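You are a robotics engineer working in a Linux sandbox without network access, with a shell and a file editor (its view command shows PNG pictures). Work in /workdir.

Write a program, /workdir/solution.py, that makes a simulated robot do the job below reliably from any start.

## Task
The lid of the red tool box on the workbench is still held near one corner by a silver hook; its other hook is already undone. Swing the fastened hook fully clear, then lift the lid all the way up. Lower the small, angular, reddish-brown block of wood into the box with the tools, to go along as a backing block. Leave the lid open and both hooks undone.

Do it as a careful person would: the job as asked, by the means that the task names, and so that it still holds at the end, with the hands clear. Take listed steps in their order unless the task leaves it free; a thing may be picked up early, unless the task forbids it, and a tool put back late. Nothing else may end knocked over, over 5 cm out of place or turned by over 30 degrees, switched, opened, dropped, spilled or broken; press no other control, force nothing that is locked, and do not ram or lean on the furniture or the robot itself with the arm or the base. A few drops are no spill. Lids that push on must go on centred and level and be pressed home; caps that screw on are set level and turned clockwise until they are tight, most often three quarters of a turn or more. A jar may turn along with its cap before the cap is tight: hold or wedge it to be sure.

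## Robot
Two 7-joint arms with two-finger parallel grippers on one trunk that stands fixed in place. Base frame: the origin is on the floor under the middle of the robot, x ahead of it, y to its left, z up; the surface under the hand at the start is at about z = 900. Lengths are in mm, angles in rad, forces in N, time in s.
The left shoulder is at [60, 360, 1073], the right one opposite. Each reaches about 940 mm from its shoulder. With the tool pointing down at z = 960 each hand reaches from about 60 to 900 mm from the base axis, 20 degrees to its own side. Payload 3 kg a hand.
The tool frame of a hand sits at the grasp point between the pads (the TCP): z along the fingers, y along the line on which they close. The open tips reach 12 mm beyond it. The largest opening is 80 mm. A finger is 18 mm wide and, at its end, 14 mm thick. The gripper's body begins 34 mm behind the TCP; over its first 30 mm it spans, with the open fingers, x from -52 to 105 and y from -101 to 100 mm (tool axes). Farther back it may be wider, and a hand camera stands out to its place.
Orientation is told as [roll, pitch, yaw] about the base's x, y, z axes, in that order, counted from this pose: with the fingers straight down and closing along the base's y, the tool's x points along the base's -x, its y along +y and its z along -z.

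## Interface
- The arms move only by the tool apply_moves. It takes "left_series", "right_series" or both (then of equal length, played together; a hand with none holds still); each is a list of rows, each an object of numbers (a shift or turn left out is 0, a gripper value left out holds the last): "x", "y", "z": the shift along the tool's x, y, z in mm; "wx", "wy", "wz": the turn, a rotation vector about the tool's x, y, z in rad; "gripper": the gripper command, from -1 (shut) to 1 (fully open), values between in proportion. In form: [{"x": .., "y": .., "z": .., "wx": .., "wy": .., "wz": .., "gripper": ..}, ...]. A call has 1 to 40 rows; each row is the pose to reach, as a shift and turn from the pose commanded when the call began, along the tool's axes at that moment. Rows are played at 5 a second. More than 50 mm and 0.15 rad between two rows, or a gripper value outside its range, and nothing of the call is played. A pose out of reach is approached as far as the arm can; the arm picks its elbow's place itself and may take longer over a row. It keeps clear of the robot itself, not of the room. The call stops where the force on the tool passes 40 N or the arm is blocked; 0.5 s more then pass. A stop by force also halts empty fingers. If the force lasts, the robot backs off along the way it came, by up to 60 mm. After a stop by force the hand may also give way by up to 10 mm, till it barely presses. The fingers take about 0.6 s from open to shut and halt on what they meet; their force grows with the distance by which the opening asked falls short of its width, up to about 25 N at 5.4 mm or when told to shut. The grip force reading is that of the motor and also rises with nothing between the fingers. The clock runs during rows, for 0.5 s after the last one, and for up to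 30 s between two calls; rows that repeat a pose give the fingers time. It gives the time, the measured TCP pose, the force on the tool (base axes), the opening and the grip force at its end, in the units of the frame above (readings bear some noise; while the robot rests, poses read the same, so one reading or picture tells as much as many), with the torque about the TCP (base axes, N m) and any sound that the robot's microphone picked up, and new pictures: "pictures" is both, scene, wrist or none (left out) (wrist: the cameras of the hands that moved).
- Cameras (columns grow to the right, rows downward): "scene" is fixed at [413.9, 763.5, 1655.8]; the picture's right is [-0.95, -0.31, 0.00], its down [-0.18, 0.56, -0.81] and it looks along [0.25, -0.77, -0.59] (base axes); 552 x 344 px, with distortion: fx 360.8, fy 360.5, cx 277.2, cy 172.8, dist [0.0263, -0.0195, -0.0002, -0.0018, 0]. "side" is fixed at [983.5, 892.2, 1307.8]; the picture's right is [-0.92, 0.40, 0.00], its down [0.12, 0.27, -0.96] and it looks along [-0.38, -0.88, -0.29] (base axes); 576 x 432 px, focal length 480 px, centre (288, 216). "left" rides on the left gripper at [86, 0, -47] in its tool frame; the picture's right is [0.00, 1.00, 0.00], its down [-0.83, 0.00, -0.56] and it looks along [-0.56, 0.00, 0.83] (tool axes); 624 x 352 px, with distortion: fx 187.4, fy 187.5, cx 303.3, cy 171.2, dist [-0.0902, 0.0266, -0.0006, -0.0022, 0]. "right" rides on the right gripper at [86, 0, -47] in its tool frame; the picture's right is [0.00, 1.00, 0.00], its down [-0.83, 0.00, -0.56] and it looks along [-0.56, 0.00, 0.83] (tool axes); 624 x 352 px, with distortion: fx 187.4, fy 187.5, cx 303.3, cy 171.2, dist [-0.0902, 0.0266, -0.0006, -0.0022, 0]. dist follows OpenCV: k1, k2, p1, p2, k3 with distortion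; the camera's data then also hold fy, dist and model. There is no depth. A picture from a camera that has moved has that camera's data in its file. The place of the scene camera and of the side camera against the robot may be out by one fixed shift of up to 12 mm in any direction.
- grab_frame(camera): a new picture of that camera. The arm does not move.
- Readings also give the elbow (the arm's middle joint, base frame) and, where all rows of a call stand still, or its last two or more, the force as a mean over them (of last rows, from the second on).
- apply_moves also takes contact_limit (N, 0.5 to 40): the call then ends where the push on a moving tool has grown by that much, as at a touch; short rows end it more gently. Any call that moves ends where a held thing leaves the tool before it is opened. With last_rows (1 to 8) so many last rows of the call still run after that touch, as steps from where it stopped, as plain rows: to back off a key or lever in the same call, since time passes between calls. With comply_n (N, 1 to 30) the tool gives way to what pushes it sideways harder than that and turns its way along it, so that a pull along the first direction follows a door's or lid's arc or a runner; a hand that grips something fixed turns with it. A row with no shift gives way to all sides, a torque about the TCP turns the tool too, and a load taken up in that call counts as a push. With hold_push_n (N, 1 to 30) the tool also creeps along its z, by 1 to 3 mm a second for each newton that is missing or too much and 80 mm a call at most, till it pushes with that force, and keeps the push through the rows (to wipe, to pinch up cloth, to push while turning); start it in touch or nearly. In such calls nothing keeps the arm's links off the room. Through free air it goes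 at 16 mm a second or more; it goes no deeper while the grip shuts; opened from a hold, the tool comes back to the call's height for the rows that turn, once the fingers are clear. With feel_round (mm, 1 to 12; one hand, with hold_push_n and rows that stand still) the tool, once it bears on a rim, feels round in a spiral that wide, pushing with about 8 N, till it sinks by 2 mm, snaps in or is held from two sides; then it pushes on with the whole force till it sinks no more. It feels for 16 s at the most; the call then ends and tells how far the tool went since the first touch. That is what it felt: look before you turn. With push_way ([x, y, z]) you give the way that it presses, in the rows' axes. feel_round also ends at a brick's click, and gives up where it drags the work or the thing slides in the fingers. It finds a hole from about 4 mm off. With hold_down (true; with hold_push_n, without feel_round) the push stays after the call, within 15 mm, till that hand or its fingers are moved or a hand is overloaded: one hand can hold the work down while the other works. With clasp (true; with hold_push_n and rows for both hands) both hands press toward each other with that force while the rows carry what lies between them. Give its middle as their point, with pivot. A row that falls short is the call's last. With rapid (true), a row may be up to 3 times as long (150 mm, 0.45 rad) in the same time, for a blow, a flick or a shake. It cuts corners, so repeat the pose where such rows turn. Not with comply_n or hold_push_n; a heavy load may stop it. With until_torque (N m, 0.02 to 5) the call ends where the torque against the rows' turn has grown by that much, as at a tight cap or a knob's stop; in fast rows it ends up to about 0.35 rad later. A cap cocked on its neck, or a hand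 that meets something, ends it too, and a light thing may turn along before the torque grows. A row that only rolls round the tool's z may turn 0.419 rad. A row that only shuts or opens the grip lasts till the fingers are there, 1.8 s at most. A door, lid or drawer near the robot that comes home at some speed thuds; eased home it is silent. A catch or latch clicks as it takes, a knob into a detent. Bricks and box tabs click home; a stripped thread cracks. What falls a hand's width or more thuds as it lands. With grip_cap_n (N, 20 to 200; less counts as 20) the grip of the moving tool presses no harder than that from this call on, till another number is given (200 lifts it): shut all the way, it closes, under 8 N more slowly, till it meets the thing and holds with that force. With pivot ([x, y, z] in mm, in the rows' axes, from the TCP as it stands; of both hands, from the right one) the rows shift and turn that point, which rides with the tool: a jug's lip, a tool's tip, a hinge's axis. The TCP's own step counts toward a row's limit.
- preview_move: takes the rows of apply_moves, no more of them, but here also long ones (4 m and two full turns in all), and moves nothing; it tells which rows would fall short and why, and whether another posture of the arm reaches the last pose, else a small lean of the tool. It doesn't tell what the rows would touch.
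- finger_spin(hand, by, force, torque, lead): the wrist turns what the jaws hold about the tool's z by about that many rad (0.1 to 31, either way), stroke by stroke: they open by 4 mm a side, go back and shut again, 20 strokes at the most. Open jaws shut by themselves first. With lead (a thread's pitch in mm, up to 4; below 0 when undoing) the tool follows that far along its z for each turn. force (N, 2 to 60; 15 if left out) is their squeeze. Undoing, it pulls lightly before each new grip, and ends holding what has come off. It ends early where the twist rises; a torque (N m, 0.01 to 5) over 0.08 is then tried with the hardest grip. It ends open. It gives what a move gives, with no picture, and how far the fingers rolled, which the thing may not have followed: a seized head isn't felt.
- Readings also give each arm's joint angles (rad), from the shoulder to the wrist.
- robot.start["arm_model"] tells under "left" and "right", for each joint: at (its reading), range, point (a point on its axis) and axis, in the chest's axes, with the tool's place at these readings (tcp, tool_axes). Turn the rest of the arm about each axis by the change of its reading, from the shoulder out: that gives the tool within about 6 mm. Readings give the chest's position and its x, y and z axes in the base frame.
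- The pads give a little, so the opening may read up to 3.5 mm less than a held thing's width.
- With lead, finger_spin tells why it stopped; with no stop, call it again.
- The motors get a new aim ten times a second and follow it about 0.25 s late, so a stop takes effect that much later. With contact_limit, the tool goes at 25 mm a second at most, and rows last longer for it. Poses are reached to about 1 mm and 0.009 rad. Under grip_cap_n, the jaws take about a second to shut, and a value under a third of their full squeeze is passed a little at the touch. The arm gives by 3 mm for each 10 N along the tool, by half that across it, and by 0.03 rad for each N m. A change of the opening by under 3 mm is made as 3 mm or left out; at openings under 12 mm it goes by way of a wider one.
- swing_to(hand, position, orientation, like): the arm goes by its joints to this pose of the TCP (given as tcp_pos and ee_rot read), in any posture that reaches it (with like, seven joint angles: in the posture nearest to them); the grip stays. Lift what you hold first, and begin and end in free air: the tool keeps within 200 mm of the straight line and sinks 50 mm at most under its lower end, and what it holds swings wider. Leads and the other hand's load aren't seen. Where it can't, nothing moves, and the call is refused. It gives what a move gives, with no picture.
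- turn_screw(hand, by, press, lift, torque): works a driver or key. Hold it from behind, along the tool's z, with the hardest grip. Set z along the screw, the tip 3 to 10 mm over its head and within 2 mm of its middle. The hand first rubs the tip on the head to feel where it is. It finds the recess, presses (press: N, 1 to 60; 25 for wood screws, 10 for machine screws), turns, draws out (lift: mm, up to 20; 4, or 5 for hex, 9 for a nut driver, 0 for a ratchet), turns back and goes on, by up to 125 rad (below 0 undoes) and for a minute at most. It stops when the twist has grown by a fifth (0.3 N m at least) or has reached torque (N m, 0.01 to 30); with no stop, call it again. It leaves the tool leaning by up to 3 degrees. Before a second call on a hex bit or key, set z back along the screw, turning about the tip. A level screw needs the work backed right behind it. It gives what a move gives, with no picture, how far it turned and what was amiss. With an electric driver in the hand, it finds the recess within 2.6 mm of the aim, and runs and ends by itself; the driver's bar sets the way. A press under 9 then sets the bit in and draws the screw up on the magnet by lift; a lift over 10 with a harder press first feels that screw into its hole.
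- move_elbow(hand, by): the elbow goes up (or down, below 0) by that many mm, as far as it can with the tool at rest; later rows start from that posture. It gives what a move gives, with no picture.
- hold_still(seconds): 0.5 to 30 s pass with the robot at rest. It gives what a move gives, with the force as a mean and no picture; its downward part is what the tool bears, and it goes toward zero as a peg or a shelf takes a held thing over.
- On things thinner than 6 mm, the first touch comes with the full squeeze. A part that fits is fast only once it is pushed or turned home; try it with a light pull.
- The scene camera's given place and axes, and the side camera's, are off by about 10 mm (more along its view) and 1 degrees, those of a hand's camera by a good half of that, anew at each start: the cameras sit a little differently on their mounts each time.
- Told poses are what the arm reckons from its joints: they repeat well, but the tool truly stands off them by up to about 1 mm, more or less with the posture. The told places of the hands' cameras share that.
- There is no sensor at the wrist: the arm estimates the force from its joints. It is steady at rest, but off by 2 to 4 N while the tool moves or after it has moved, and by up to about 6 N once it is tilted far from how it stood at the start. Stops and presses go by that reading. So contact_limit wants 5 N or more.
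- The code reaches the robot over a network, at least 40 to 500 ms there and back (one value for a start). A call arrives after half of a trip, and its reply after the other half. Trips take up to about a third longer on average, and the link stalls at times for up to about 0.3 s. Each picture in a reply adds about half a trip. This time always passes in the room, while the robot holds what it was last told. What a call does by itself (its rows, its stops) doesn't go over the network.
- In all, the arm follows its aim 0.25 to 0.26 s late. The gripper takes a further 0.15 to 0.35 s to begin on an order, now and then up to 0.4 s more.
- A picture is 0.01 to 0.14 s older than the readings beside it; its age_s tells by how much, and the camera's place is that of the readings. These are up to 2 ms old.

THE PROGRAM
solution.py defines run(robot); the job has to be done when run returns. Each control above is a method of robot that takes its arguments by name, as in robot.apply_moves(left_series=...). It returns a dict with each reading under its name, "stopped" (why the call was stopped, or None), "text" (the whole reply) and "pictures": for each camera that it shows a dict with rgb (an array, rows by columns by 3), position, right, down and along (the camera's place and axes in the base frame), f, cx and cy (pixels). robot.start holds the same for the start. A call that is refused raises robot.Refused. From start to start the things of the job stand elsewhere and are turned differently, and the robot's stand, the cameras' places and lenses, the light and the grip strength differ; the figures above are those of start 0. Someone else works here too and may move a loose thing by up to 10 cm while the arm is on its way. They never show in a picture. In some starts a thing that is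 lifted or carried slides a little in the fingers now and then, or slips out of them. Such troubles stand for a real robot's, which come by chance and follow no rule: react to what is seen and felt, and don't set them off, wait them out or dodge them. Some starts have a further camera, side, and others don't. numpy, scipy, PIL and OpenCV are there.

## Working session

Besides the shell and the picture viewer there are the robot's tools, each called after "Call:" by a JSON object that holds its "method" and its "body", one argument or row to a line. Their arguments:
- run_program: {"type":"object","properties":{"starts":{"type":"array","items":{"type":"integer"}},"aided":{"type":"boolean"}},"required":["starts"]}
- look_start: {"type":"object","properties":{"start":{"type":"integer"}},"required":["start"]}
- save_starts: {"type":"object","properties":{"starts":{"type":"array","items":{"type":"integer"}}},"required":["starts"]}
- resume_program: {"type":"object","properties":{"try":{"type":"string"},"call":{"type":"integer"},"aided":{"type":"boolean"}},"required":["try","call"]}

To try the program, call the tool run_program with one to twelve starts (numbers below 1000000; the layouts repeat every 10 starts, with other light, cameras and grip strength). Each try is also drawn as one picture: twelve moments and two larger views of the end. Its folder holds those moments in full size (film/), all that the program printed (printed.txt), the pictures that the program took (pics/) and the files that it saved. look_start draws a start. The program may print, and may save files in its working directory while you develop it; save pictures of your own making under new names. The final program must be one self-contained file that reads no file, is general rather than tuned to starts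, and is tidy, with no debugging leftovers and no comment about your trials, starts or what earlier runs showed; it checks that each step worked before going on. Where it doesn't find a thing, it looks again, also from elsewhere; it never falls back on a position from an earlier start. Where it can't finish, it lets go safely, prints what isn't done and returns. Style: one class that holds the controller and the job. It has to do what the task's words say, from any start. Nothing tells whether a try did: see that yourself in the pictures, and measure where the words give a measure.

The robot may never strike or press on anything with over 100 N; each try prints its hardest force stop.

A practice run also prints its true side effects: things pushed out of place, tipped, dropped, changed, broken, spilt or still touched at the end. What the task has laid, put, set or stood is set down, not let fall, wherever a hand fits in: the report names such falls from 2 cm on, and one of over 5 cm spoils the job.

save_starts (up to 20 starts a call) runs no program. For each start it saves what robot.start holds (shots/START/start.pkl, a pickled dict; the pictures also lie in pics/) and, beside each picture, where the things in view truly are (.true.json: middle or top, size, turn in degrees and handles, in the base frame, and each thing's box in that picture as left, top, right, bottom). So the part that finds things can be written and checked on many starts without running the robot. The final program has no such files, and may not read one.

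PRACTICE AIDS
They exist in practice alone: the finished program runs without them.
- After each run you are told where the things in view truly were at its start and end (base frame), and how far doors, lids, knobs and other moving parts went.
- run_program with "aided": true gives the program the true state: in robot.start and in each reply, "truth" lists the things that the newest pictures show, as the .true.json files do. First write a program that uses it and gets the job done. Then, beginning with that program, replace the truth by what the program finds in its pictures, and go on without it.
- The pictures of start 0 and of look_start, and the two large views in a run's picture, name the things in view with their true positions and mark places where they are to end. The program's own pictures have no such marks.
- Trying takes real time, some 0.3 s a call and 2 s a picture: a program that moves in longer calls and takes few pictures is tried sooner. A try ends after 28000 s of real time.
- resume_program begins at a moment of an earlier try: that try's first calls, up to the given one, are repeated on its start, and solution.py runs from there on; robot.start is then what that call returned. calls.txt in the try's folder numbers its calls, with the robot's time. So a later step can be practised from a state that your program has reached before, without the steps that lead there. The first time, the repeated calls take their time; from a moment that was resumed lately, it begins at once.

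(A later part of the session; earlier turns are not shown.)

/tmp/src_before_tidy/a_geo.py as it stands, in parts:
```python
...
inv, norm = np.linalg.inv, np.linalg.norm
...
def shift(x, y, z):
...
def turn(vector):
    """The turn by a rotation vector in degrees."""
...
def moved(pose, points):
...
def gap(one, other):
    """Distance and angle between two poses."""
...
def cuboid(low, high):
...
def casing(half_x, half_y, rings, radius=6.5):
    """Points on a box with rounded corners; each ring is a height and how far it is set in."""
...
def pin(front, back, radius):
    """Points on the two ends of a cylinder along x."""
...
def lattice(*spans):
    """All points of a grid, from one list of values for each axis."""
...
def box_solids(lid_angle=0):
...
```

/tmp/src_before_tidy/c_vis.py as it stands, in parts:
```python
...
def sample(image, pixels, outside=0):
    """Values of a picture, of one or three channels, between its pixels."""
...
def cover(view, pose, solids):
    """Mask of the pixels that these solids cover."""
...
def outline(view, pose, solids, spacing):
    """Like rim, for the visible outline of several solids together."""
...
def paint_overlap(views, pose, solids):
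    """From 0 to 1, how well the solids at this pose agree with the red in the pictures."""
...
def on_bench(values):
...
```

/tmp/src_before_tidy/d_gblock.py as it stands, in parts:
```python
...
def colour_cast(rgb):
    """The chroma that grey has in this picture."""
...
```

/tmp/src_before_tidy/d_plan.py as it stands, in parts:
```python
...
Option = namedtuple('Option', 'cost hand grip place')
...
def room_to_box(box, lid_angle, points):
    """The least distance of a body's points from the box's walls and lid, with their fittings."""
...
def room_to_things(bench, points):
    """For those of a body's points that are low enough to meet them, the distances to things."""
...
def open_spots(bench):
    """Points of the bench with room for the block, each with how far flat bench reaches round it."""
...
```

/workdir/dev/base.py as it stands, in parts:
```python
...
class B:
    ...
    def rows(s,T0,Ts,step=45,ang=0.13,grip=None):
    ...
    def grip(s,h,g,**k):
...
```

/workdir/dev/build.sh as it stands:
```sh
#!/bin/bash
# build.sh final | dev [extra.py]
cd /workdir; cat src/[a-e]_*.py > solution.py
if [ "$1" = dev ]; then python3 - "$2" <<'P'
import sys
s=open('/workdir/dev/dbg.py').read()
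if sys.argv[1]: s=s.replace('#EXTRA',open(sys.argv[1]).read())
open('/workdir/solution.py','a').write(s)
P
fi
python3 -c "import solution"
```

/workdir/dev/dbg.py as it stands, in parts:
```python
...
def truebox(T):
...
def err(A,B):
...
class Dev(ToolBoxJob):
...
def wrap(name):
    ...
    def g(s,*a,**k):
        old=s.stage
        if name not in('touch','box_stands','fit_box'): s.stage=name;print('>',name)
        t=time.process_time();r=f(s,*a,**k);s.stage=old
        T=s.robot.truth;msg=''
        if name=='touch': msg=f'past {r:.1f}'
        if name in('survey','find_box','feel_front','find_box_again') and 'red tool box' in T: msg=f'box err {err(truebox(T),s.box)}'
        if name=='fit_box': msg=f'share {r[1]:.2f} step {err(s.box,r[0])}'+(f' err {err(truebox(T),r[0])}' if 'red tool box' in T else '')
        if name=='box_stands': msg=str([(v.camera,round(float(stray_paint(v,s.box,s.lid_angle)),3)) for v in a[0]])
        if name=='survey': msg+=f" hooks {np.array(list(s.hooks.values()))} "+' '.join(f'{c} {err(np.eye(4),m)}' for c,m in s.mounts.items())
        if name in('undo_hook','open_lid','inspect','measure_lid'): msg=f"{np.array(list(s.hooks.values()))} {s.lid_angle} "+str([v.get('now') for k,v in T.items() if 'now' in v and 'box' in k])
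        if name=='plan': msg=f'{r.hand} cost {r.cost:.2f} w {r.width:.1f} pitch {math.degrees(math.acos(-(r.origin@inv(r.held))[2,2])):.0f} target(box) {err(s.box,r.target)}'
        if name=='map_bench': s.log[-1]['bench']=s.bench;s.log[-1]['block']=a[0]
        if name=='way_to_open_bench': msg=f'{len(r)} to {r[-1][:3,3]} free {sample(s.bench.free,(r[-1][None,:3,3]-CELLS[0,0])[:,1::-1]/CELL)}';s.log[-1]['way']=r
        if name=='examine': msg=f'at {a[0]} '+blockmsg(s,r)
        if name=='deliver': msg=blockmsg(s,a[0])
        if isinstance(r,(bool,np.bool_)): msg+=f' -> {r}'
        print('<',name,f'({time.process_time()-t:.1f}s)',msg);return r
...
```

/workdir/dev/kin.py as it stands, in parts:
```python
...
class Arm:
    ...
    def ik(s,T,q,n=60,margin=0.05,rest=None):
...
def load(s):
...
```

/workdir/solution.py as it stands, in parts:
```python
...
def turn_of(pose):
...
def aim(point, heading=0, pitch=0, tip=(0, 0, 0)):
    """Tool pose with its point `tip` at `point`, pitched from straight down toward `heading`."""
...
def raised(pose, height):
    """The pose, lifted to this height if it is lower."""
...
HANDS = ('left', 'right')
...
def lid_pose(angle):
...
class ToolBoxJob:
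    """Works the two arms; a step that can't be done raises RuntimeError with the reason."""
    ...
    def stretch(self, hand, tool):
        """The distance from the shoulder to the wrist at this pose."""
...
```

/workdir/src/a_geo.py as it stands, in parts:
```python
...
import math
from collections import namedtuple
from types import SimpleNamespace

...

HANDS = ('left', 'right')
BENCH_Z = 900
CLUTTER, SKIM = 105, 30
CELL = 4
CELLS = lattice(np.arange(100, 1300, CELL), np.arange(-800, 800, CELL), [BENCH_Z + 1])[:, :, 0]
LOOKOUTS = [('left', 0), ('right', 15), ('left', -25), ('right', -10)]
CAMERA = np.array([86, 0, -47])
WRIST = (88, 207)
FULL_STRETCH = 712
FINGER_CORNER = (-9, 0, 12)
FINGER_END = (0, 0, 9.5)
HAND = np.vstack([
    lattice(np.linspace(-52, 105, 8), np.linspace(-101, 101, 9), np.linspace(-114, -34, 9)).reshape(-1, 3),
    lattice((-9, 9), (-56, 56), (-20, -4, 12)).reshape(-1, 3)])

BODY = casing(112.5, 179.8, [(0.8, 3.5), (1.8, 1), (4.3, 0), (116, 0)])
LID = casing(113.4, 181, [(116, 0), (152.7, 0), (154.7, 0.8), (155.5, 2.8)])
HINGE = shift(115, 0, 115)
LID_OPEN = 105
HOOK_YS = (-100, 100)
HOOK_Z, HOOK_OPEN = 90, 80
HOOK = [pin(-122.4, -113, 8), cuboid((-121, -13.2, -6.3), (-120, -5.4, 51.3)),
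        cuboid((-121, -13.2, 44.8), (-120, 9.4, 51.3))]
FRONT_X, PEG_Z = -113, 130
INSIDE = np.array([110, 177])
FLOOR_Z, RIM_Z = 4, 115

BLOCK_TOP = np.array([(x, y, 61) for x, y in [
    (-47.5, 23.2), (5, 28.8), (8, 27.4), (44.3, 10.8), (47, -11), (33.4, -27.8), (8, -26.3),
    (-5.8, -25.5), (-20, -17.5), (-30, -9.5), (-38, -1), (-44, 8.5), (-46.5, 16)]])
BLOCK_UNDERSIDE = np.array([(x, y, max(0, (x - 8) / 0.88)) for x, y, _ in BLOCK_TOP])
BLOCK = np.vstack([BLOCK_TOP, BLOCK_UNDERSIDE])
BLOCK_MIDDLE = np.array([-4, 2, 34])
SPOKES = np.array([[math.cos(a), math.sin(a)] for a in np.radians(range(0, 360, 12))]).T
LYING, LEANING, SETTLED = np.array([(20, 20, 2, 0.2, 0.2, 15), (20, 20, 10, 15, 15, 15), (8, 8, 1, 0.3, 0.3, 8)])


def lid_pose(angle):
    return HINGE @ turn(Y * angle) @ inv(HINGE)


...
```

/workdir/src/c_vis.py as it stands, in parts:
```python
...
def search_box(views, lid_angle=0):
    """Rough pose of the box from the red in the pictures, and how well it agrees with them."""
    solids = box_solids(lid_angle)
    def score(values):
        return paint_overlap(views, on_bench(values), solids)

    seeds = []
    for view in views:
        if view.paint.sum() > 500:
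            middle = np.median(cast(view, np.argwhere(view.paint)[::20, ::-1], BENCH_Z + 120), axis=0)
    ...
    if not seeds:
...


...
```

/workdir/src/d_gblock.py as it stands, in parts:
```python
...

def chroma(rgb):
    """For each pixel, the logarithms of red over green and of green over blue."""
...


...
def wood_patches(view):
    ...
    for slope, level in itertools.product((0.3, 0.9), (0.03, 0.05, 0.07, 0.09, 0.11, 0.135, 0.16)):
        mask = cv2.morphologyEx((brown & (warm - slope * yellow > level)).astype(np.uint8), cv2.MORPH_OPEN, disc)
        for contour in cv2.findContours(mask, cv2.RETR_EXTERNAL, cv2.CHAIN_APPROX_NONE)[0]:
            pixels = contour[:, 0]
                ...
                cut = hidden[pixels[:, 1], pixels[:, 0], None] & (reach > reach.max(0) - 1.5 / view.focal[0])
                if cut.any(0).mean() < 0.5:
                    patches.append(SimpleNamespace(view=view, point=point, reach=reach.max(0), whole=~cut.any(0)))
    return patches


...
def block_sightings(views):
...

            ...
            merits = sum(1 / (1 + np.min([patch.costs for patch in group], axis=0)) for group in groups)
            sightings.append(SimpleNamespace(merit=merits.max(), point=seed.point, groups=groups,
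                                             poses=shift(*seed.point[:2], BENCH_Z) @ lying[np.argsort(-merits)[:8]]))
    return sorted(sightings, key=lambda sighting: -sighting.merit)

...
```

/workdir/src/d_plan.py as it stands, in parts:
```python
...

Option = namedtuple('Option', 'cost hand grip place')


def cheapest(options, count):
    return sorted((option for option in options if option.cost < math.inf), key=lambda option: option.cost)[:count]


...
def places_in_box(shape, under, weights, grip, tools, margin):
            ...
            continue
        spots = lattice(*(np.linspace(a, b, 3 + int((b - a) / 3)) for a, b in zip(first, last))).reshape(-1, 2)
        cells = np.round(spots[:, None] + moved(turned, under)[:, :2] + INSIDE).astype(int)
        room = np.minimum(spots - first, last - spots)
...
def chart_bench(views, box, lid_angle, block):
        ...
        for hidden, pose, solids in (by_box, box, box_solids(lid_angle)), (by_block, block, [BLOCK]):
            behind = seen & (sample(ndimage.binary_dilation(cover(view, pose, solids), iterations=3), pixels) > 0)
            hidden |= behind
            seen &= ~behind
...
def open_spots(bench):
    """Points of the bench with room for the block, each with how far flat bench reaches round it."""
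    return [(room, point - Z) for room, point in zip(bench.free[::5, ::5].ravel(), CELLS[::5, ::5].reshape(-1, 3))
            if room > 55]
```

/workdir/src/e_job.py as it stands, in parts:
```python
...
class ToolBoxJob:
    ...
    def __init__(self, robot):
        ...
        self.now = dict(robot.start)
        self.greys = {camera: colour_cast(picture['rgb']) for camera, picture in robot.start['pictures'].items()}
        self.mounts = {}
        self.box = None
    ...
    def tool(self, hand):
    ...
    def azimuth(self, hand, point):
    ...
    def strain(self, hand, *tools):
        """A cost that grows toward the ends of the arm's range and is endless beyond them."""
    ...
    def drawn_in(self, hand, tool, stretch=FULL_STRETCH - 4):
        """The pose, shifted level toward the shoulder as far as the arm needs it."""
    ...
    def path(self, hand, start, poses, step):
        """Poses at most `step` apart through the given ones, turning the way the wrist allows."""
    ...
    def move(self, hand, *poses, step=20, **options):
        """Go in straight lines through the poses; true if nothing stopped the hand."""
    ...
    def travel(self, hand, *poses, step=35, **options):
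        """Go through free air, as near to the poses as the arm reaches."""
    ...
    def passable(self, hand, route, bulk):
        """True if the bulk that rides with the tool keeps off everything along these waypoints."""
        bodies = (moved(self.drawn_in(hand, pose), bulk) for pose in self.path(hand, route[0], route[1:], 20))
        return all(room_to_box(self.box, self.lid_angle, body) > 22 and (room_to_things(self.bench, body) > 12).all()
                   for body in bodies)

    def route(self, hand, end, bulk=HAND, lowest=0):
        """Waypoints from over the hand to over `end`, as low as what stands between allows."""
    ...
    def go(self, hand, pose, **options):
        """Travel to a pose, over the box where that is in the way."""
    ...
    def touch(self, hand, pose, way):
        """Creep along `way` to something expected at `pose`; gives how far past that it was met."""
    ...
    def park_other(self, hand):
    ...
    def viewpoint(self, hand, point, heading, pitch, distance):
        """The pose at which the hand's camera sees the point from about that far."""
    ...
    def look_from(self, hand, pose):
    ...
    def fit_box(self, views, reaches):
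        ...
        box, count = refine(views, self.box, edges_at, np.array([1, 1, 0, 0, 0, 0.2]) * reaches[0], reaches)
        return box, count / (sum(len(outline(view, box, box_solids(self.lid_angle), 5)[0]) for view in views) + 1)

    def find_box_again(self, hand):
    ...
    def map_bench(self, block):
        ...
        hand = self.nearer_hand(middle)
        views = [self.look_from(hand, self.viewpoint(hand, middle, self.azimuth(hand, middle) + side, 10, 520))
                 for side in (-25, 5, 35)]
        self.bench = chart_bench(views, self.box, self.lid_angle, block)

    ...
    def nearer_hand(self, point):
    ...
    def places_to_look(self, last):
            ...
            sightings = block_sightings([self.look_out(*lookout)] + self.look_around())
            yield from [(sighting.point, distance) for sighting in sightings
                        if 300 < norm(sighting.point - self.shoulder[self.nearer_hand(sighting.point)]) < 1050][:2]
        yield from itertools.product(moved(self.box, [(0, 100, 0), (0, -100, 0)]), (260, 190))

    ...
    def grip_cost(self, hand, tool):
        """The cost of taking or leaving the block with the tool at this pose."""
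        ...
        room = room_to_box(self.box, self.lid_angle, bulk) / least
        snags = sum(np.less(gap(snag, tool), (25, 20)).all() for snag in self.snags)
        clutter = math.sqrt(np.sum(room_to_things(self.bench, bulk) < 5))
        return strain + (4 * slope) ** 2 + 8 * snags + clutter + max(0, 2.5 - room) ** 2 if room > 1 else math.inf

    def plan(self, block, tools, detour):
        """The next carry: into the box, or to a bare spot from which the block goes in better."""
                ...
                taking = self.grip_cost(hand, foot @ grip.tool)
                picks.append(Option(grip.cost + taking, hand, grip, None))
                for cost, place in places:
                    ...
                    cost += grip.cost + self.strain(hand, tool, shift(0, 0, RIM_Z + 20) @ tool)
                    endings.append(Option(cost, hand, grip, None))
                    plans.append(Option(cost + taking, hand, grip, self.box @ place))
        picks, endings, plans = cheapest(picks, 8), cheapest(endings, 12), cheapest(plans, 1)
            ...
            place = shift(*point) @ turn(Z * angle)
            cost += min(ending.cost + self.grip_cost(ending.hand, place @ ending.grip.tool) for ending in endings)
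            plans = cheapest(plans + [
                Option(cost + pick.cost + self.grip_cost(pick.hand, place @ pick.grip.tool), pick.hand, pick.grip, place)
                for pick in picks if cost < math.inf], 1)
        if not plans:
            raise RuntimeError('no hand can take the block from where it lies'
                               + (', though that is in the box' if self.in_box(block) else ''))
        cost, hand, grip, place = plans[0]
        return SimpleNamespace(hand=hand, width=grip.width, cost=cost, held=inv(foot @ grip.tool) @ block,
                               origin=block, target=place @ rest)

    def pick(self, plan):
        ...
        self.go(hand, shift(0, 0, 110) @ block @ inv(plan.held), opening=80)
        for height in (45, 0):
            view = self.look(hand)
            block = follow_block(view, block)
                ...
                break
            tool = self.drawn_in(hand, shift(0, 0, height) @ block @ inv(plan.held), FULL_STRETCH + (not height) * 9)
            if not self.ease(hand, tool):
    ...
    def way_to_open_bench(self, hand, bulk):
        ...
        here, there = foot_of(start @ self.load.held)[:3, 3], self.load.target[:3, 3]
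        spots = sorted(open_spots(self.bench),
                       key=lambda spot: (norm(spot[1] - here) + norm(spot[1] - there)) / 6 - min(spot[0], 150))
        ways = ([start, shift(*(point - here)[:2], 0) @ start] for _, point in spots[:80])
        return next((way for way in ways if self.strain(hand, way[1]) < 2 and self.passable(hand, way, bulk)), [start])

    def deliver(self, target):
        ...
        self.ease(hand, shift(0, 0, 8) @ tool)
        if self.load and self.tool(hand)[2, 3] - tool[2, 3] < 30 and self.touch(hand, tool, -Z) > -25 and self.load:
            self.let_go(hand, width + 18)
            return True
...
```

```bash
cd /workdir; python3 - <<'P'
def sub(path, old, new):
    s=open(path).read()
    assert s.count(old)==1, (path, old, s.count(old))
    open(path,'w').write(s.replace(old,new))
A,C,F,B,P,J=[f'src/{n}.py' for n in 'a_geo c_vis d_fit d_gblock d_plan e_job'.split()]

sub(A,"from collections import namedtuple\n","")
s=open(A).read()
a=s.index("HANDS = ('left', 'right')"); b=s.index("def lid_pose")
s=s[:a]+'''HANDS = ('left', 'right')
CAMERA = np.array([86, 0, -47])
WRIST = (88, 207)       # how far the wrist lies off the tool's axis and behind the grasp point
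FULL_STRETCH = 712      # from the shoulder to the wrist
FINGER_CORNER = (-9, 0, 12)
FINGER_END = (0, 0, 9.5)
HAND = np.vstack([
    lattice(np.linspace(-52, 105, 8), np.linspace(-101, 101, 9), np.linspace(-114, -34, 9)).reshape(-1, 3),
    lattice((-9, 9), (-56, 56), (-20, -4, 12)).reshape(-1, 3)])
LOOKOUTS = [('left', 0), ('right', 15), ('left', -25), ('right', -10)]

BENCH_Z = 900
CLUTTER = 105           # the height allowed for other things on the bench
SKIM = 30               # how high a load is carried over open bench
CELL = 4
CELLS = lattice(np.arange(100, 1300, CELL), np.arange(-800, 800, CELL), [BENCH_Z + 1])[:, :, 0]

# The tool box in its own frame, with the lid shut; a hook lies upright about its pivot.
BODY = casing(112.5, 179.8, [(0.8, 3.5), (1.8, 1), (4.3, 0), (116, 0)])
LID = casing(113.4, 181, [(116, 0), (152.7, 0), (154.7, 0.8), (155.5, 2.8)])
HINGE = shift(115, 0, 115)
LID_OPEN = 105
HOOK_YS = (-100, 100)
HOOK_Z, HOOK_OPEN = 90, 80
HOOK = [pin(-122.4, -113, 8), cuboid((-121, -13.2, -6.3), (-120, -5.4, 51.3)),
        cuboid((-121, -13.2, 44.8), (-120, 9.4, 51.3))]
FRONT_X, PEG_Z = -113, 130
INSIDE = np.array([110, 177])
FLOOR_Z, RIM_Z = 4, 115

# The block: an upright prism with one end bevelled from below.
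BLOCK_TOP = np.array([(x, y, 61) for x, y in [
    (-47.5, 23.2), (5, 28.8), (8, 27.4), (44.3, 10.8), (47, -11), (33.4, -27.8), (8, -26.3),
    (-5.8, -25.5), (-20, -17.5), (-30, -9.5), (-38, -1), (-44, 8.5), (-46.5, 16)]])
BLOCK_UNDERSIDE = np.array([(x, y, max(0, (x - 8) / 0.88)) for x, y, _ in BLOCK_TOP])
BLOCK = np.vstack([BLOCK_TOP, BLOCK_UNDERSIDE])
BLOCK_MIDDLE = np.array([-4, 2, 34])


'''+s[b:]
open(A,'w').write(s)

sub(C,'''    solids = box_solids(lid_angle)
    def score(values):
        return paint_overlap(views, on_bench(values), solids)
''','''    def score(values):
        return paint_overlap(views, on_bench(values), box_solids(lid_angle))
''')

sub(B,'''def chroma(rgb):''','''# The directions along which outlines are compared.
SPOKES = np.array([[math.cos(a), math.sin(a)] for a in np.radians(range(0, 360, 12))]).T

# How far a fit may shift and turn the block.
LYING = np.array([20, 20, 2, 0.2, 0.2, 15])
LEANING = np.array([20, 20, 10, 15, 15, 15])
SETTLED = np.array([8, 8, 1, 0.3, 0.3, 8])


def chroma(rgb):''')
sub(B,'''        mask = cv2.morphologyEx((brown & (warm - slope * yellow > level)).astype(np.uint8), cv2.MORPH_OPEN, disc)
''','''        mask = brown & (warm - slope * yellow > level)
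        mask = cv2.morphologyEx(mask.astype(np.uint8), cv2.MORPH_OPEN, disc)
''')
sub(B,'''                if cut.any(0).mean() < 0.5:
                    patches.append(SimpleNamespace(view=view, point=point, reach=reach.max(0), whole=~cut.any(0)))
''','''                whole = ~cut.any(0)
                if whole.mean() > 0.5:
                    patches.append(SimpleNamespace(view=view, point=point, reach=reach.max(0), whole=whole))
''')
sub(B,'''            sightings.append(SimpleNamespace(merit=merits.max(), point=seed.point, groups=groups,
                                             poses=shift(*seed.point[:2], BENCH_Z) @ lying[np.argsort(-merits)[:8]]))
''','''            poses = shift(*seed.point[:2], BENCH_Z) @ lying[np.argsort(-merits)[:8]]
            sightings.append(SimpleNamespace(merit=merits.max(), point=seed.point, groups=groups, poses=poses))
''')

sub(P,'''Option = namedtuple('Option', 'cost hand grip place')


def cheapest(options, count):
    return sorted((option for option in options if option.cost < math.inf), key=lambda option: option.cost)[:count]
''','''def option(cost, hand, grip, place=None):
    return SimpleNamespace(cost=cost, hand=hand, grip=grip, place=place)


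def cheapest(options, count):
    return sorted((each for each in options if each.cost < math.inf), key=lambda each: each.cost)[:count]
''')
sub(P,'''        spots = lattice(*(np.linspace(a, b, 3 + int((b - a) / 3)) for a, b in zip(first, last))).reshape(-1, 2)
''','''        spans = [np.linspace(a, b, 3 + int((b - a) / 3)) for a, b in zip(first, last)]
        spots = lattice(*spans).reshape(-1, 2)
''')
sub(P,'''            behind = seen & (sample(ndimage.binary_dilation(cover(view, pose, solids), iterations=3), pixels) > 0)
''','''            shadow = ndimage.binary_dilation(cover(view, pose, solids), iterations=3)
            behind = seen & (sample(shadow, pixels) > 0)
''')
sub(P,'''    return [(room, point - Z) for room, point in zip(bench.free[::5, ::5].ravel(), CELLS[::5, ::5].reshape(-1, 3))
            if room > 55]''','''    spots = zip(bench.free[::5, ::5].ravel(), CELLS[::5, ::5].reshape(-1, 3))
    return [(room, point - Z) for room, point in spots if room > 55]''')

sub(J,'''        self.greys = {camera: colour_cast(picture['rgb']) for camera, picture in robot.start['pictures'].items()}
''','''        self.greys = {camera: colour_cast(shot['rgb']) for camera, shot in robot.start['pictures'].items()}
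''')
sub(J,'''        bodies = (moved(self.drawn_in(hand, pose), bulk) for pose in self.path(hand, route[0], route[1:], 20))
        return all(room_to_box(self.box, self.lid_angle, body) > 22 and (room_to_things(self.bench, body) > 12).all()
                   for body in bodies)
''','''        bodies = (moved(self.drawn_in(hand, pose), bulk) for pose in self.path(hand, route[0], route[1:], 20))
        return all(room_to_box(self.box, self.lid_angle, body) > 22
                   and (room_to_things(self.bench, body) > 12).all() for body in bodies)
''')
sub(J,'''        return box, count / (sum(len(outline(view, box, box_solids(self.lid_angle), 5)[0]) for view in views) + 1)
''','''        total = sum(len(outline(view, box, box_solids(self.lid_angle), 5)[0]) for view in views)
        return box, count / (total + 1)
''')
sub(J,'''        views = [self.look_from(hand, self.viewpoint(hand, middle, self.azimuth(hand, middle) + side, 10, 520))
                 for side in (-25, 5, 35)]
''','''        views = [self.look_from(hand, self.viewpoint(hand, middle, heading, 10, 520))
                 for heading in self.azimuth(hand, middle) + np.array([-25, 5, 35])]
''')
sub(J,'''            yield from [(sighting.point, distance) for sighting in sightings
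                        if 300 < norm(sighting.point - self.shoulder[self.nearer_hand(sighting.point)]) < 1050][:2]
''','''            points = [sighting.point for sighting in sightings]
            yield from [(point, distance) for point in points
                        if 300 < norm(point - self.shoulder[self.nearer_hand(point)]) < 1050][:2]
''')
sub(J,'''        snags = sum(np.less(gap(snag, tool), (25, 20)).all() for snag in self.snags)
        clutter = math.sqrt(np.sum(room_to_things(self.bench, bulk) < 5))
        return strain + (4 * slope) ** 2 + 8 * snags + clutter + max(0, 2.5 - room) ** 2 if room > 1 else math.inf
''','''        if room <= 1:
            return math.inf
        snags = sum(np.less(gap(snag, tool), (25, 20)).all() for snag in self.snags)
        clutter = math.sqrt(np.sum(room_to_things(self.bench, bulk) < 5))
        return strain + (4 * slope) ** 2 + 8 * snags + clutter + max(0, 2.5 - room) ** 2
''')
sub(J,"picks.append(Option(grip.cost + taking, hand, grip, None))","picks.append(option(grip.cost + taking, hand, grip))")
sub(J,"endings.append(Option(cost, hand, grip, None))","endings.append(option(cost, hand, grip))")
sub(J,"plans.append(Option(cost + taking, hand, grip, self.box @ place))","plans.append(option(cost + taking, hand, grip, self.box @ place))")
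sub(J,'''            cost += min(ending.cost + self.grip_cost(ending.hand, place @ ending.grip.tool) for ending in endings)
            plans = cheapest(plans + [
                Option(cost + pick.cost + self.grip_cost(pick.hand, place @ pick.grip.tool), pick.hand, pick.grip, place)
                for pick in picks if cost < math.inf], 1)
''','''            cost += min(end.cost + self.grip_cost(end.hand, place @ end.grip.tool) for end in endings)
            for pick in picks if cost < math.inf else ():
                leaving = self.grip_cost(pick.hand, place @ pick.grip.tool)
                plans = cheapest(plans + [option(cost + pick.cost + leaving, pick.hand, pick.grip, place)], 1)
''')
sub(J,'''        cost, hand, grip, place = plans[0]
        return SimpleNamespace(hand=hand, width=grip.width, cost=cost, held=inv(foot @ grip.tool) @ block,
                               origin=block, target=place @ rest)
''','''        best = plans[0]
        return SimpleNamespace(hand=best.hand, width=best.grip.width, origin=block, target=best.place @ rest,
                               held=inv(foot @ best.grip.tool) @ block)
''')
sub(J,'''        for height in (45, 0):
            view''','''        for height, stretch in (45, FULL_STRETCH), (0, FULL_STRETCH + 9):
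            view''')
sub(J,"@ inv(plan.held), FULL_STRETCH + (not height) * 9)","@ inv(plan.held), stretch)")
sub(J,'''        spots = sorted(open_spots(self.bench),
                       key=lambda spot: (norm(spot[1] - here) + norm(spot[1] - there)) / 6 - min(spot[0], 150))
        ways = ([start, shift(*(point - here)[:2], 0) @ start] for _, point in spots[:80])
        return next((way for way in ways if self.strain(hand, way[1]) < 2 and self.passable(hand, way, bulk)), [start])
''','''        spots = [((norm(point - here) + norm(point - there)) / 6 - min(room, 150), *(point - here)[:2])
                 for room, point in open_spots(self.bench)]
        for _, x, y in sorted(spots)[:80]:
            way = [start, shift(x, y, 0) @ start]
            if self.strain(hand, way[1]) < 2 and self.passable(hand, way, bulk):
                return way
        return [start]
''')
sub(J,'''        if self.load and self.tool(hand)[2, 3] - tool[2, 3] < 30 and self.touch(hand, tool, -Z) > -25 and self.load:
''','''        nearly_down = self.load and self.tool(hand)[2, 3] - tool[2, 3] < 30
        if nearly_down and self.touch(hand, tool, -Z) > -25 and self.load:
''')
sub('dev/dbg.py',"cost {r.cost:.2f} ","")
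P
awk 'length>110{print FILENAME": "FNR": "length}' src/*.py; dev/build.sh final; cat dev/kin.py | head -60
```

```text
src/d_gblock.py: 135: 111
import numpy as np, pickle, math, json, glob
from base import *
def skew(a): return np.array([[0,-a[2],a[1]],[a[2],0,-a[0]],[-a[1],a[0],0]])
class Arm:
    def __init__(s,start,h):
        m=start['arm_model'][h];C=np.array(start['chest axes']).T;c=np.array(start['chest position'])
        s.q0=np.array(m['at']);s.lim=np.array(m['range']);s.P=np.array(m['point'])@C.T+c;s.A=np.array([unit(a) for a in np.array(m['axis'])@C.T])
        s.T0=pose(Rot.from_matrix(C@np.array(m['tool_axes']).T).as_matrix(),C@m['tcp']+c);s.K=[skew(a) for a in s.A];s.K2=[k@k for k in s.K]
    def fk(s,q):
        R=np.eye(3);t=np.zeros(3);P=[];A=[]
        for i in range(7):
            P.append(R@s.P[i]+t);A.append(R@s.A[i]);d=q[i]-s.q0[i]
            Q=np.eye(3)+math.sin(d)*s.K[i]+(1-math.cos(d))*s.K2[i]
            t=t+R@(s.P[i]-Q@s.P[i]);R=R@Q
        return pose(R,t)@s.T0,np.array(P),np.array(A)
    def ik(s,T,q,n=60,margin=0.05,rest=None):
        q=np.array(q,float);lo,hi=s.lim[:,0]+margin,s.lim[:,1]-margin;lo[3]=0.5
        for it in range(n):
            F,P,A=s.fk(q);e=np.r_[(T[:3,3]-F[:3,3])/300,cv2.Rodrigues(T[:3,:3]@F[:3,:3].T)[0].ravel()]
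            if np.abs(e).max()<1e-3 and (rest is None or it>8): break
            J=np.vstack([np.cross(A,F[:3,3]-P).T/300,A.T])
            free=np.ones(7)
            for _ in range(3):
                Jf=J*free;Ji=Jf.T@np.linalg.inv(Jf@Jf.T+1e-3*np.eye(6));d=Ji@e
                if rest is not None and it<8: d+=(np.eye(7)-Ji@Jf)@((rest-q)*free*0.3)
                bad=((q<=lo)&(d<0))|((q>=hi)&(d>0))
                if not (bad&(free>0)).any():break
                free[bad]=0
            q=np.clip(q+d*min(1,0.4/max(np.abs(d).max(),1e-9)),lo,hi)
        return q,np.abs(e).max()<2e-3
def load(s):
    d=pickle.load(open(f'/workdir/shots/{s}/start.pkl','rb'));T={}
    for f in glob.glob(f'/workdir/shots/{s}/pics/*.true.json'):
        for t in json.load(open(f))['things']: T[t['name']]=t
    return d,T
def truebox(T):
    from scipy.optimize import least_squares
    L=[('right tool box hook','pivot',(-119,-99)),('left tool box hook','pivot',(-119,99)),('red tool box lid','pivot',(115,0)),('red tool box','centre',(0,0))]
    L=[(np.array(T[n][k][:2]),np.array(l)) for n,k,l in L if n in T]
    f=lambda p:np.concatenate([rv(Z*p[2])[:2,:2]@l+p[:2]-w for w,l in L])
    b=T['red tool box'];r=least_squares(f,[*b['centre'][:2],math.radians(b['yaw'])])
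    return pose(rv(Z*r.x[2]),[*r.x[:2],900])
```

```bash
cd /workdir; python3 - <<'P'
s=open('src/d_gblock.py').read()
old='''            poses = shift(*seed.point[:2], BENCH_Z) @ lying[np.argsort(-merits)[:8]]
            sightings.append(SimpleNamespace(merit=merits.max(), point=seed.point, groups=groups, poses=poses))
'''
new='''            sightings.append(SimpleNamespace(
                merit=merits.max(), point=seed.point, groups=groups,
                poses=shift(*seed.point[:2], BENCH_Z) @ lying[np.argsort(-merits)[:8]]))
'''
assert old in s
open('src/d_gblock.py','w').write(s.replace(old,new))
P
dev/build.sh final
cat > dev/t23.py <<'P'
import sys;sys.path.insert(0,'/workdir');sys.path.insert(0,'/workdir/dev')
import kin, pickle
from solution import *
np.set_printoptions(precision=1,suppress=True,linewidth=170)
d=pickle.load(open('/workdir/shots/0/start.pkl','rb'))
job=ToolBoxJob(SimpleNamespace(start=d))
arms={h:kin.Arm(d,h) for h in HANDS}
def corner(y,out,side,z): return aim((FRONT_X-out,y+side,z),0,50,FINGER_CORNER)
def pinch(angle,pitch,out=1.5):
    slant=math.radians(pitch+angle-90);out+=9*max(abs(math.sin(slant)),.5)+2.2
    return lid_pose(angle)@aim((FRONT_X-out,HOOK_YS[0],PEG_Z),0,pitch+angle,FINGER_END)
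def chk(h,poses):
    q=arms[h].q0;bad=0
    for p in job.path(h,job.home[h],poses[:1],40): q,_=arms[h].ik(p,q)
    for p in poses:
        q,ok=arms[h].ik(p,q,100);bad+=not ok
    st=[job.stretch(h,p) for p in poses]
    return f'{bad}/{min(st):.0f}-{max(st):.0f}'
for c in [(480,-114),(450,-60),(501,-26),(560,20),(612,-65),(607,-242),(699,-251),(715,-166),(760,-200),(650,-320),(740,-80)]:
    out=[]
    for yaw in (-90,-75,-55,-35,-15,0):
        box=on_bench([*c,yaw]);h='right'
        hook=[box@corner(-100,*p) for p in [(37,15,112),(0,15,112),(3,-16,112),(3,-25,92),(33,-25,92),(45,0,165)]]
        top=104
        last=next((p for p in range(15,45,5) if job.stretch(h,box@pinch(top,p))<FULL_STRETCH-15),45)
        lid=[box@pinch(0,60,30)]+[box@pinch(top*s,60+(last-60)*s) for s in np.linspace(0,1,15)]
        out.append(f'{yaw}: {chk(h,hook)} {chk(h,lid)} p{last}')
    print(c,' | '.join(out))
P
python3 dev/t23.py
```

```text
(480, -114) -90: 0/557-621 0/457-620 p15 | -75: 0/481-546 0/468-542 p15 | -55: 0/369-433 0/405-495 p15 | -35: 0/251-312 0/283-532 p15 | -15: 6/141-193 4/168-572 p15 | 0: 3/84-138 11/96-600 p15
(450, -60) -90: 0/594-657 0/458-658 p15 | -75: 0/523-587 0/465-585 p15 | -55: 0/414-479 0/451-487 p15 | -35: 0/297-359 0/331-521 p15 | -15: 3/184-237 0/211-561 p15 | 0: 6/109-163 4/129-591 p15
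(501, -26) -90: 0/644-706 0/495-708 p15 | -75: 0/570-633 0/503-631 p15 | -55: 0/458-519 0/494-529 p15 | -35: 0/339-396 0/372-566 p15 | -15: 0/229-275 0/256-609 p15 | 0: 1/163-217 1/179-640 p15
(560, 20) -90: 5/710-771 7/545-773 p15 | -75: 0/633-694 0/555-693 p15 | -55: 0/518-577 0/554-583 p15 | -35: 0/401-451 0/431-623 p15 | -15: 0/293-341 0/317-668 p15 | 0: 0/236-289 0/249-683 p20
(612, -65) -90: 1/663-724 6/548-724 p15 | -75: 0/580-641 0/564-637 p15 | -55: 0/463-518 0/496-599 p15 | -35: 0/349-394 0/376-642 p15 | -15: 0/251-304 0/269-687 p15 | 0: 0/220-271 0/227-681 p25
(607, -242) -90: 0/520-583 0/518-579 p15 | -75: 0/433-494 0/469-542 p15 | -55: 0/316-369 0/346-581 p15 | -35: 0/209-259 0/232-624 p15 | -15: 2/154-204 1/160-665 p15 | 0: 0/169-206 0/167-690 p15
(699, -251) -90: 0/579-639 0/586-634 p15 | -75: 0/490-546 0/524-613 p15 | -55: 0/377-422 0/404-656 p15 | -35: 0/278-331 0/296-685 p20 | -15: 0/243-290 0/246-688 p30 | 0: 1/258-297 2/258-696 p35
(715, -166) -90: 0/648-708 0/603-706 p15 | -75: 0/561-617 0/595-627 p15 | -55: 0/444-492 0/473-669 p15 | -35: 0/339-389 0/361-683 p25 | -15: 0/280-332 0/288-689 p35 | 0: 0/285-325 2/284-685 p45
(760, -200) -90: 0/658-716 0/636-713 p15 | -75: 0/569-623 0/603-662 p15 | -55: 0/456-500 0/483-693 p20 | -35: 0/356-408 0/375-689 p35 | -15: 0/313-362 0/318-697 p45 | 0: 0/321-363 3/323-723 p45
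(650, -320) -90: 0/498-559 0/534-553 p15 | -75: 0/409-465 0/442-581 p15 | -55: 0/297-341 0/324-624 p15 | -35: 0/205-258 0/221-667 p15 | -15: 0/191-233 0/190-687 p20 | 0: 0/213-254 2/214-691 p25
(740, -80) -90: 6/728-787 9/637-786 p15 | -75: 0/641-697 0/659-693 p15 | -55: 0/523-573 0/554-688 p20 | -35: 0/415-463 0/439-688 p35 | -15: 0/341-394 0/353-695 p45 | 0: 0/331-376 1/333-723 p45
```

```bash
cd /workdir; dev/build.sh final; cat >> solution.py <<'P'


def run(robot):
    job=ToolBoxJob(robot)
    def corner(y,out,side,z): return aim((FRONT_X-out,y+side,z),0,50,FINGER_CORNER)
    def pinch(y,angle,pitch,out=1.5):
        slant=math.radians(pitch+angle-90);out+=9*max(abs(math.sin(slant)),.5)+2.2
        return lid_pose(angle)@aim((FRONT_X-out,y,PEG_Z),0,pitch+angle,FINGER_END)
    def prev(h,poses):
        start=job.tool(h);path=job.path(h,start,[raised(poses[0],1200),poses[0]],90)[::2][-20:]+poses;rows=[]
        for pose in path:
            local=inv(start)@pose;values=[*local[:3,3],*np.radians(turn_of(local))]
            rows.append(dict(zip(('x','y','z','wx','wy','wz'),map(float,values))))
        r=robot.preview_move(**{h+'_series':rows})
        st=[job.stretch(h,p) for p in poses]
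        return f'n={len(rows)} stretch {min(st):.0f}-{max(st):.0f} '+r['text'].replace('\n',' ')[:230]
    for c,yaw in [((607,-242),-52),((607,-242),-43),((607,-242),-35),((480,-114),-35),((480,-114),-25),((699,-251),-35),((650,-320),-35)]:
        box=on_bench([*c,yaw])
        print(c,yaw,'hook',prev('right',[box@corner(-100,*p) for p in [(37,15,112),(0,15,112),(3,-16,112),(3,-25,92),(33,-25,92),(45,0,165)]]))
        print(c,yaw,'lid',prev('right',[box@pinch(-100,0,60,30)]+[box@pinch(-100,104*s,60-40*s) for s in np.linspace(0,1,12)]))
P
```

```text
(no output)
```

Call:
{"method": "run_program", "body": {
  "starts": [0],
  "aided": true
}}

```text
start 0: the program ran to its end; ended at 2 s after 14 calls; force stops 0; side effects: tool box lid was not taken as far as it goes; picture: runs/017_start0/film.png
truly, at the start (base frame, mm): right tool box hook middle [501.0, -145.0, 1007.0], turned to 0.0 degrees (shut 0.0, open 80.0); red tool box lid middle [659.0, -159.0, 1049.0], turned to -0.0 degrees (shut 0.0, open 105.0); mahogany offcut middle [882.0, 373.0, 933.0], turned -180.0 degrees; red tool box middle [659.0, -160.0, 957.0], turned -47.0 degrees; left tool box hook middle [637.0, -17.0, 988.0], turned to 80.0 degrees (shut 0.0, open 80.0)
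truly, at the end (base frame, mm): right tool box hook middle [501.0, -145.0, 1007.0], turned to 0.0 degrees (shut 0.0, open 80.0); red tool box lid middle [659.0, -159.0, 1049.0], turned to -0.0 degrees (shut 0.0, open 105.0); mahogany offcut middle [882.0, 373.0, 933.0], turned -180.0 degrees; red tool box middle [659.0, -160.0, 957.0], turned -47.0 degrees; left tool box hook middle [637.0, -17.0, 988.0], turned to 80.0 degrees (shut 0.0, open 80.0)
truly, parts that move: right tool box hook turns from 0 (shut) to 80 (open) degrees: 0 at the start, 0 to 0 on the way, 0 at the end; red tool box lid turns from 0 (shut) to 105 (open) degrees: -0 at the start, -0 to -0 on the way, -0 at the end; left tool box hook turns from 0 (shut) to 80 (open) degrees: 80 at the start, 80 to 80 on the way, 80 at the end
(607, -242) -52 hook n=15 stretch 299-351 every row is in reach
(607, -242) -52 lid n=22 stretch 329-573 every row is in reach
(607, -242) -43 hook n=14 stretch 251-296 every row is in reach
(607, -242) -43 lid n=21 stretch 278-590 every row is in reach
(607, -242) -35 hook n=14 stretch 209-259 every row is in reach
(607, -242) -35 lid n=21 stretch 232-607 every row is in reach
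(480, -114) -35 hook n=14 stretch 251-312 every row is in reach
(480, -114) -35 lid n=21 stretch 283-517 every row is in reach
(480, -114) -25 hook n=13 stretch 194-251 every row is in reach
(480, -114) -25 lid n=20 stretch 223-535 every row is in reach
(699, -251) -35 hook n=14 stretch 278-331 every row is in reach
(699, -251) -35 lid n=21 stretch 296-685 every row is in reach
(650, -320) -35 hook n=14 stretch 205-258 every row is in reach
(650, -320) -35 lid n=21 stretch 221-649 every row is in reach
```

```bash
cd /workdir; cat dev/e6.py; sed -n 1,40p runs/016_start51/trace.txt | cut -c1-200
```

```text
MODES={659:'side',612:'boxdrop',501:'repick',682:'boxdrop',699:'shift',715:'side',713:'shift',607:'boxdrop',681:'side',480:'side'}
_init=Dev.__init__
def __init__(s,robot):
    x=robot.truth['red tool box']['centre'][0];s.mode=MODES[min(MODES,key=lambda k:abs(k-x))];s.fired=set()
    robot.start=dict(robot.start);robot.start['pictures']={k:v for k,v in robot.start['pictures'].items() if k!='side'}
    _init(s,robot);print('< mode',s.mode)
Dev.__init__=__init__
def once(s,key):
    if key in s.fired: return False
    s.fired.add(key);return True
_deliver=Dev.deliver
def deliver(s,target):
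    hand=s.load.hand;bulk=np.vstack([HAND,moved(s.load.held,BLOCK)])
    if s.mode=='side' and once(s,'side'):
        s.travel(hand,*s.way_to_open_bench(hand,bulk),step=15)
        s.travel(hand,shift(0,0,25)@s.tool(hand),step=15)
        s.travel(hand,s.tool(hand)@turn(X*(42 if s.tool(hand)[:2,1]@[1,-1]>0 else -42)),step=15)
        s.let_go(hand,80);return False
    if s.mode=='boxdrop' and s.in_box(target) and once(s,'drop'):
        tool=shift(*s.box[:3,1]*-70+Z*75)@target@inv(s.load.held)
        s.travel(hand,*s.route(hand,tool,bulk,1100),tool,step=20);s.let_go(hand,80);return False
    r=_deliver(s,target)
    if s.mode=='repick' and s.in_box(target) and once(s,'re'): return False
    if s.mode=='shift' and once(s,'after'): s.box=s.box@nudge([-50,-60,0,0,0,3])
    return r
Dev.deliver=deliver
def shifted(name,v):
    f=getattr(Dev,name)
    def g(s,*a,**k):
        if s.mode=='shift' and once(s,name): s.box=s.box@nudge(v)
        return f(s,*a,**k)
    setattr(Dev,name,g)
shifted('undo_hook',[-50,70,0,0,0,4]);shifted('open_lid',[-15,-80,0,0,0,-3]);shifted('map_tools',[-30,60,0,0,0,-3])
> survey
> find_box
< find_box (2.8s) box err [-3.1  3.7  0.   0.   0.   0.5]
 [1] 5.4 right n=8 p[ 330.4 -360.4 1333. ] F[0.6 0.1 0.7] op 80.1 q[ 0.1 -0.8 -0.1  2.1 -0.   1.8  0.1]
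 [2] 9.5 left n=17 p[ 607.4   31.9 1291.6] F[1.  1.2 1.8] op 80.1 q[ 0.3  0.4  0.3  1.  -0.1  1.8 -1.1]
 [4] 13.3 left n=14 p[ 505.8  169.4 1167. ] F[ 2.3 -1.9 -0.6] op 80.1 q[ 0.2 -0.5  0.1  2.4  0.8  0.8 -1.3]
 [6] 15.7 left n=7 p[ 566.1  172.9 1122.4] F[ 1.1 -1.5 -0.3] op 80.1 q[ 0.1 -0.2  0.1  2.3  0.6  0.8 -1.2]
 [8] 18.6 left n=10 p[ 465.5   25.3 1203.5] F[ 0.9 -1.1 -0.4] op 80.1 q[ 0.  -0.4  0.6  2.2  0.3  0.8 -0. ]
 [10] 22.0 left n=12 p[ 503.8  -78.8 1282.5] F[ 1.8  0.  -0.6] op 80.1 q[ 0.1  0.3  0.9  1.2 -0.4  1.7  1.1]
 [12] 26.2 left n=16 p[ 329.9  360.2 1331.6] F[ 1.3 -0.7 -0.1] op 80.1 q[-0.2 -0.8  0.1  2.1  0.1  1.9 -0.1]
 [14] 30.1 right n=15 p[ 573.3 -105.9 1297.4] F[-0.4  0.1  1. ] op 80.1 q[ 0.4  0.2  0.1  1.2 -0.1  1.8 -0.4]
 [16] 34.0 right n=14 p[ 415.1  -93.8 1227.9] F[0.  0.  2.6] op 80.1 q[ 0.3 -0.6  0.3  2.4 -0.   1.   0.4]
 [18] 37.8 right n=14 p[ 549.4  -16.2 1272.2] F[-0.7  0.3  0.6] op 80.1 q[ 0.2  0.2  0.5  1.3 -0.1  1.6  1.3]
 [20] 41.2 right n=12 p[ 422.6   29.4 1128.9] F[-0.8  1.3  1.6] op 80.1 q[ 0.3 -0.2  0.7  2.2 -0.8  1.1  1.8]
 [22] 43.8 right n=8 p[ 377.1  -82.6 1121.6] F[1.  1.1 1.2] op 80.1 q[ 0.5 -0.6  0.4  2.6 -0.3  0.9  1.3]
< survey (5.4s) box err [-0.5 -0.3  0.7  0.   0.  -0.1] hooks [ 0.5 76.4] left [ -4.3   1.5 -10.    0.3   0.    0.4] right [-3.8 -0.1 10.4 -0.4  0.1  0.2] scene [-0.7 -1.1 13.4 -0.1  0.1 -1. ]
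> undo_hook
 [24] 49.6 right n=10 p[ 428.8  -38.  1013.8] F[-0.5  1.3  1. ] op 0.0 q[-0.5 -0.3  1.4  2.4 -0.8  0.9  2.1]
< fit_box (0.1s) share 0.91 step [-0.7 -0.   0.   0.   0.   0.2] err [-1.2 -0.3  0.7  0.   0.   0.1]
< box_stands (0.0s) [('right', 0.0)] -> True
> feel_front
 [26] 51.9 right n=6 p[ 450.9  -55.7 1013.3] F[-0.9  1.9  1.1] op 0.0 q[-0.6 -0.4  1.4  2.4 -0.6  0.8  1.9]
 [27] 54.4 right n=10 p[ 458.8  -59.4 1013.7] F[-0.8  2.  -0.3] op 0.0 q[-0.6 -0.6  1.5  2.4 -0.4  0.7  1.8] stopped in row 9 (right hand): the force on the tool changed by as much as was asked; the 
 [28] 55.8 right n=4 p[ 458.5  -59.8 1014. ] F[-1.2  1.8  0. ] op 0.0 q[-0.6 -0.6  1.4  2.4 -0.4  0.7  1.8] stopped in row 3 (right hand): the force on the tool changed by as much as was asked; the 
< touch (0.0s) past 1.1
< feel_front (0.0s) box err [-0.1 -0.3  0.7  0.   0.   0.1] -> True
 [29] 60.0 right n=18 p[ 432.5  -90.  1004.3] F[-0.4  4.   0.5] op 0.0 q[-0.5 -0.6  1.3  2.6 -0.4  0.7  1.8]
 [30] 62.5 right n=8 p[432.3 -90.  997.2] F[-1.2  3.6  2. ] op 0.0 q[-0.5 -0.7  1.4  2.6 -0.4  0.6  1.8] stopped in row 8 (right hand): the force on the tool changed by as much as was asked; the 
 [31] 63.8 right n=3 p[408.8 -74.  996.5] F[-0.6  0.1  0.6] op 0.0 q[-0.4 -0.7  1.4  2.6 -0.3  0.7  1.8]
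 [32] 65.5 right n=5 p[ 412.5  -46.1 1066.6] F[-1.1  1.4  0.5] op 0.0 q[-0.4 -0.7  1.3  2.4 -0.3  0.8  1.7]
< undo_hook (0.3s) [78.5 76.4] 0 [80.0, -0.0, 80.0]
> open_lid
 [34] 68.4 right n=9 p[ 425.6  -54.9 1036.3] F[-1.   1.8  0.8] op 24.1 q[-0.5 -0.8  1.4  2.5 -0.4  0.8  1.8]
< fit_box (0.1s) share 1.03 step [-1.2  0.1  0.   0.   0.  -0.1] err [-1.3 -0.2  0.7  0.   0.  -0. ]
< box_stands (0.1s) [('right', 0.0)] -> True
> feel_front
 [36] 70.5 right n=5 p[ 442.7  -67.9 1035.2] F[-1.   1.4 -0.2] op 24.1 q[-0.5 -0.8  1.4  2.5 -0.4  0.7  1.8]
 [37] 72.6 right n=9 p[ 449.5  -70.4 1035.4] F[-0.2  2.3  0.1] op 24.1 q[-0.6 -0.8  1.4  2.5 -0.4  0.7  1.8] stopped in row 7 (right hand): the force on the tool changed by as much as was asked; the 
 [38] 73.9 right n=4 p[ 449.2  -70.8 1035.4] F[-0.8  2.7  0.4] op 24.1 q[-0.6 -0.8  1.4  2.5 -0.4  0.7  1.8] stopped in row 3 (right hand): the force on the tool changed by as much as was asked; the 
< touch (0.0s) past 0.2
```

```bash
cd /workdir; cat > dev/e7.py <<'P'
TURNS={659:20,612:14,501:-20,682:-8,699:22,715:-18,713:14,607:22,681:-17,480:15}
_init=Dev.__init__
def __init__(s,robot):
    x=robot.truth['red tool box']['centre'][0];by=TURNS[min(TURNS,key=lambda k:abs(k-x))]
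    j=ToolBoxJob(robot);j.box=truebox(robot.truth);was={h:j.tool(h) for h in HANDS}
    hand='right' if by>0 else 'left';y=-160 if by>0 else 160
    def P(a,out):
        c=shift(0,-y*0.5,0);return j.box@c@turn(Z*a)@inv(c)@aim((FRONT_X-out,y,70),0,58,FINGER_CORNER)
    j.park_other(hand);j.go(hand,P(0,25),opening=0)
    j.move(hand,*[P(a,0) for a in np.linspace(0,by,6)],step=4)
    j.travel(hand,shift(*j.box[:3,0]*-30)@j.tool(hand));j.travel(hand,raised(j.tool(hand),1300),was[hand],opening=80)
    other=HANDS[hand==HANDS[0]];j.travel(other,was[other])
    pics={}
    for c in robot.start['pictures']:
        r=robot.grab_frame(camera=c);pics[c]=r['pictures'][c];j.now.update(r)
    robot.start=dict(j.now,pictures=pics)
    print('TURNED to',err(np.eye(4),truebox(robot.truth)))
    _init(s,robot)
Dev.__init__=__init__
P
dev/build.sh dev dev/e7.py
```

```text
(no output)
```

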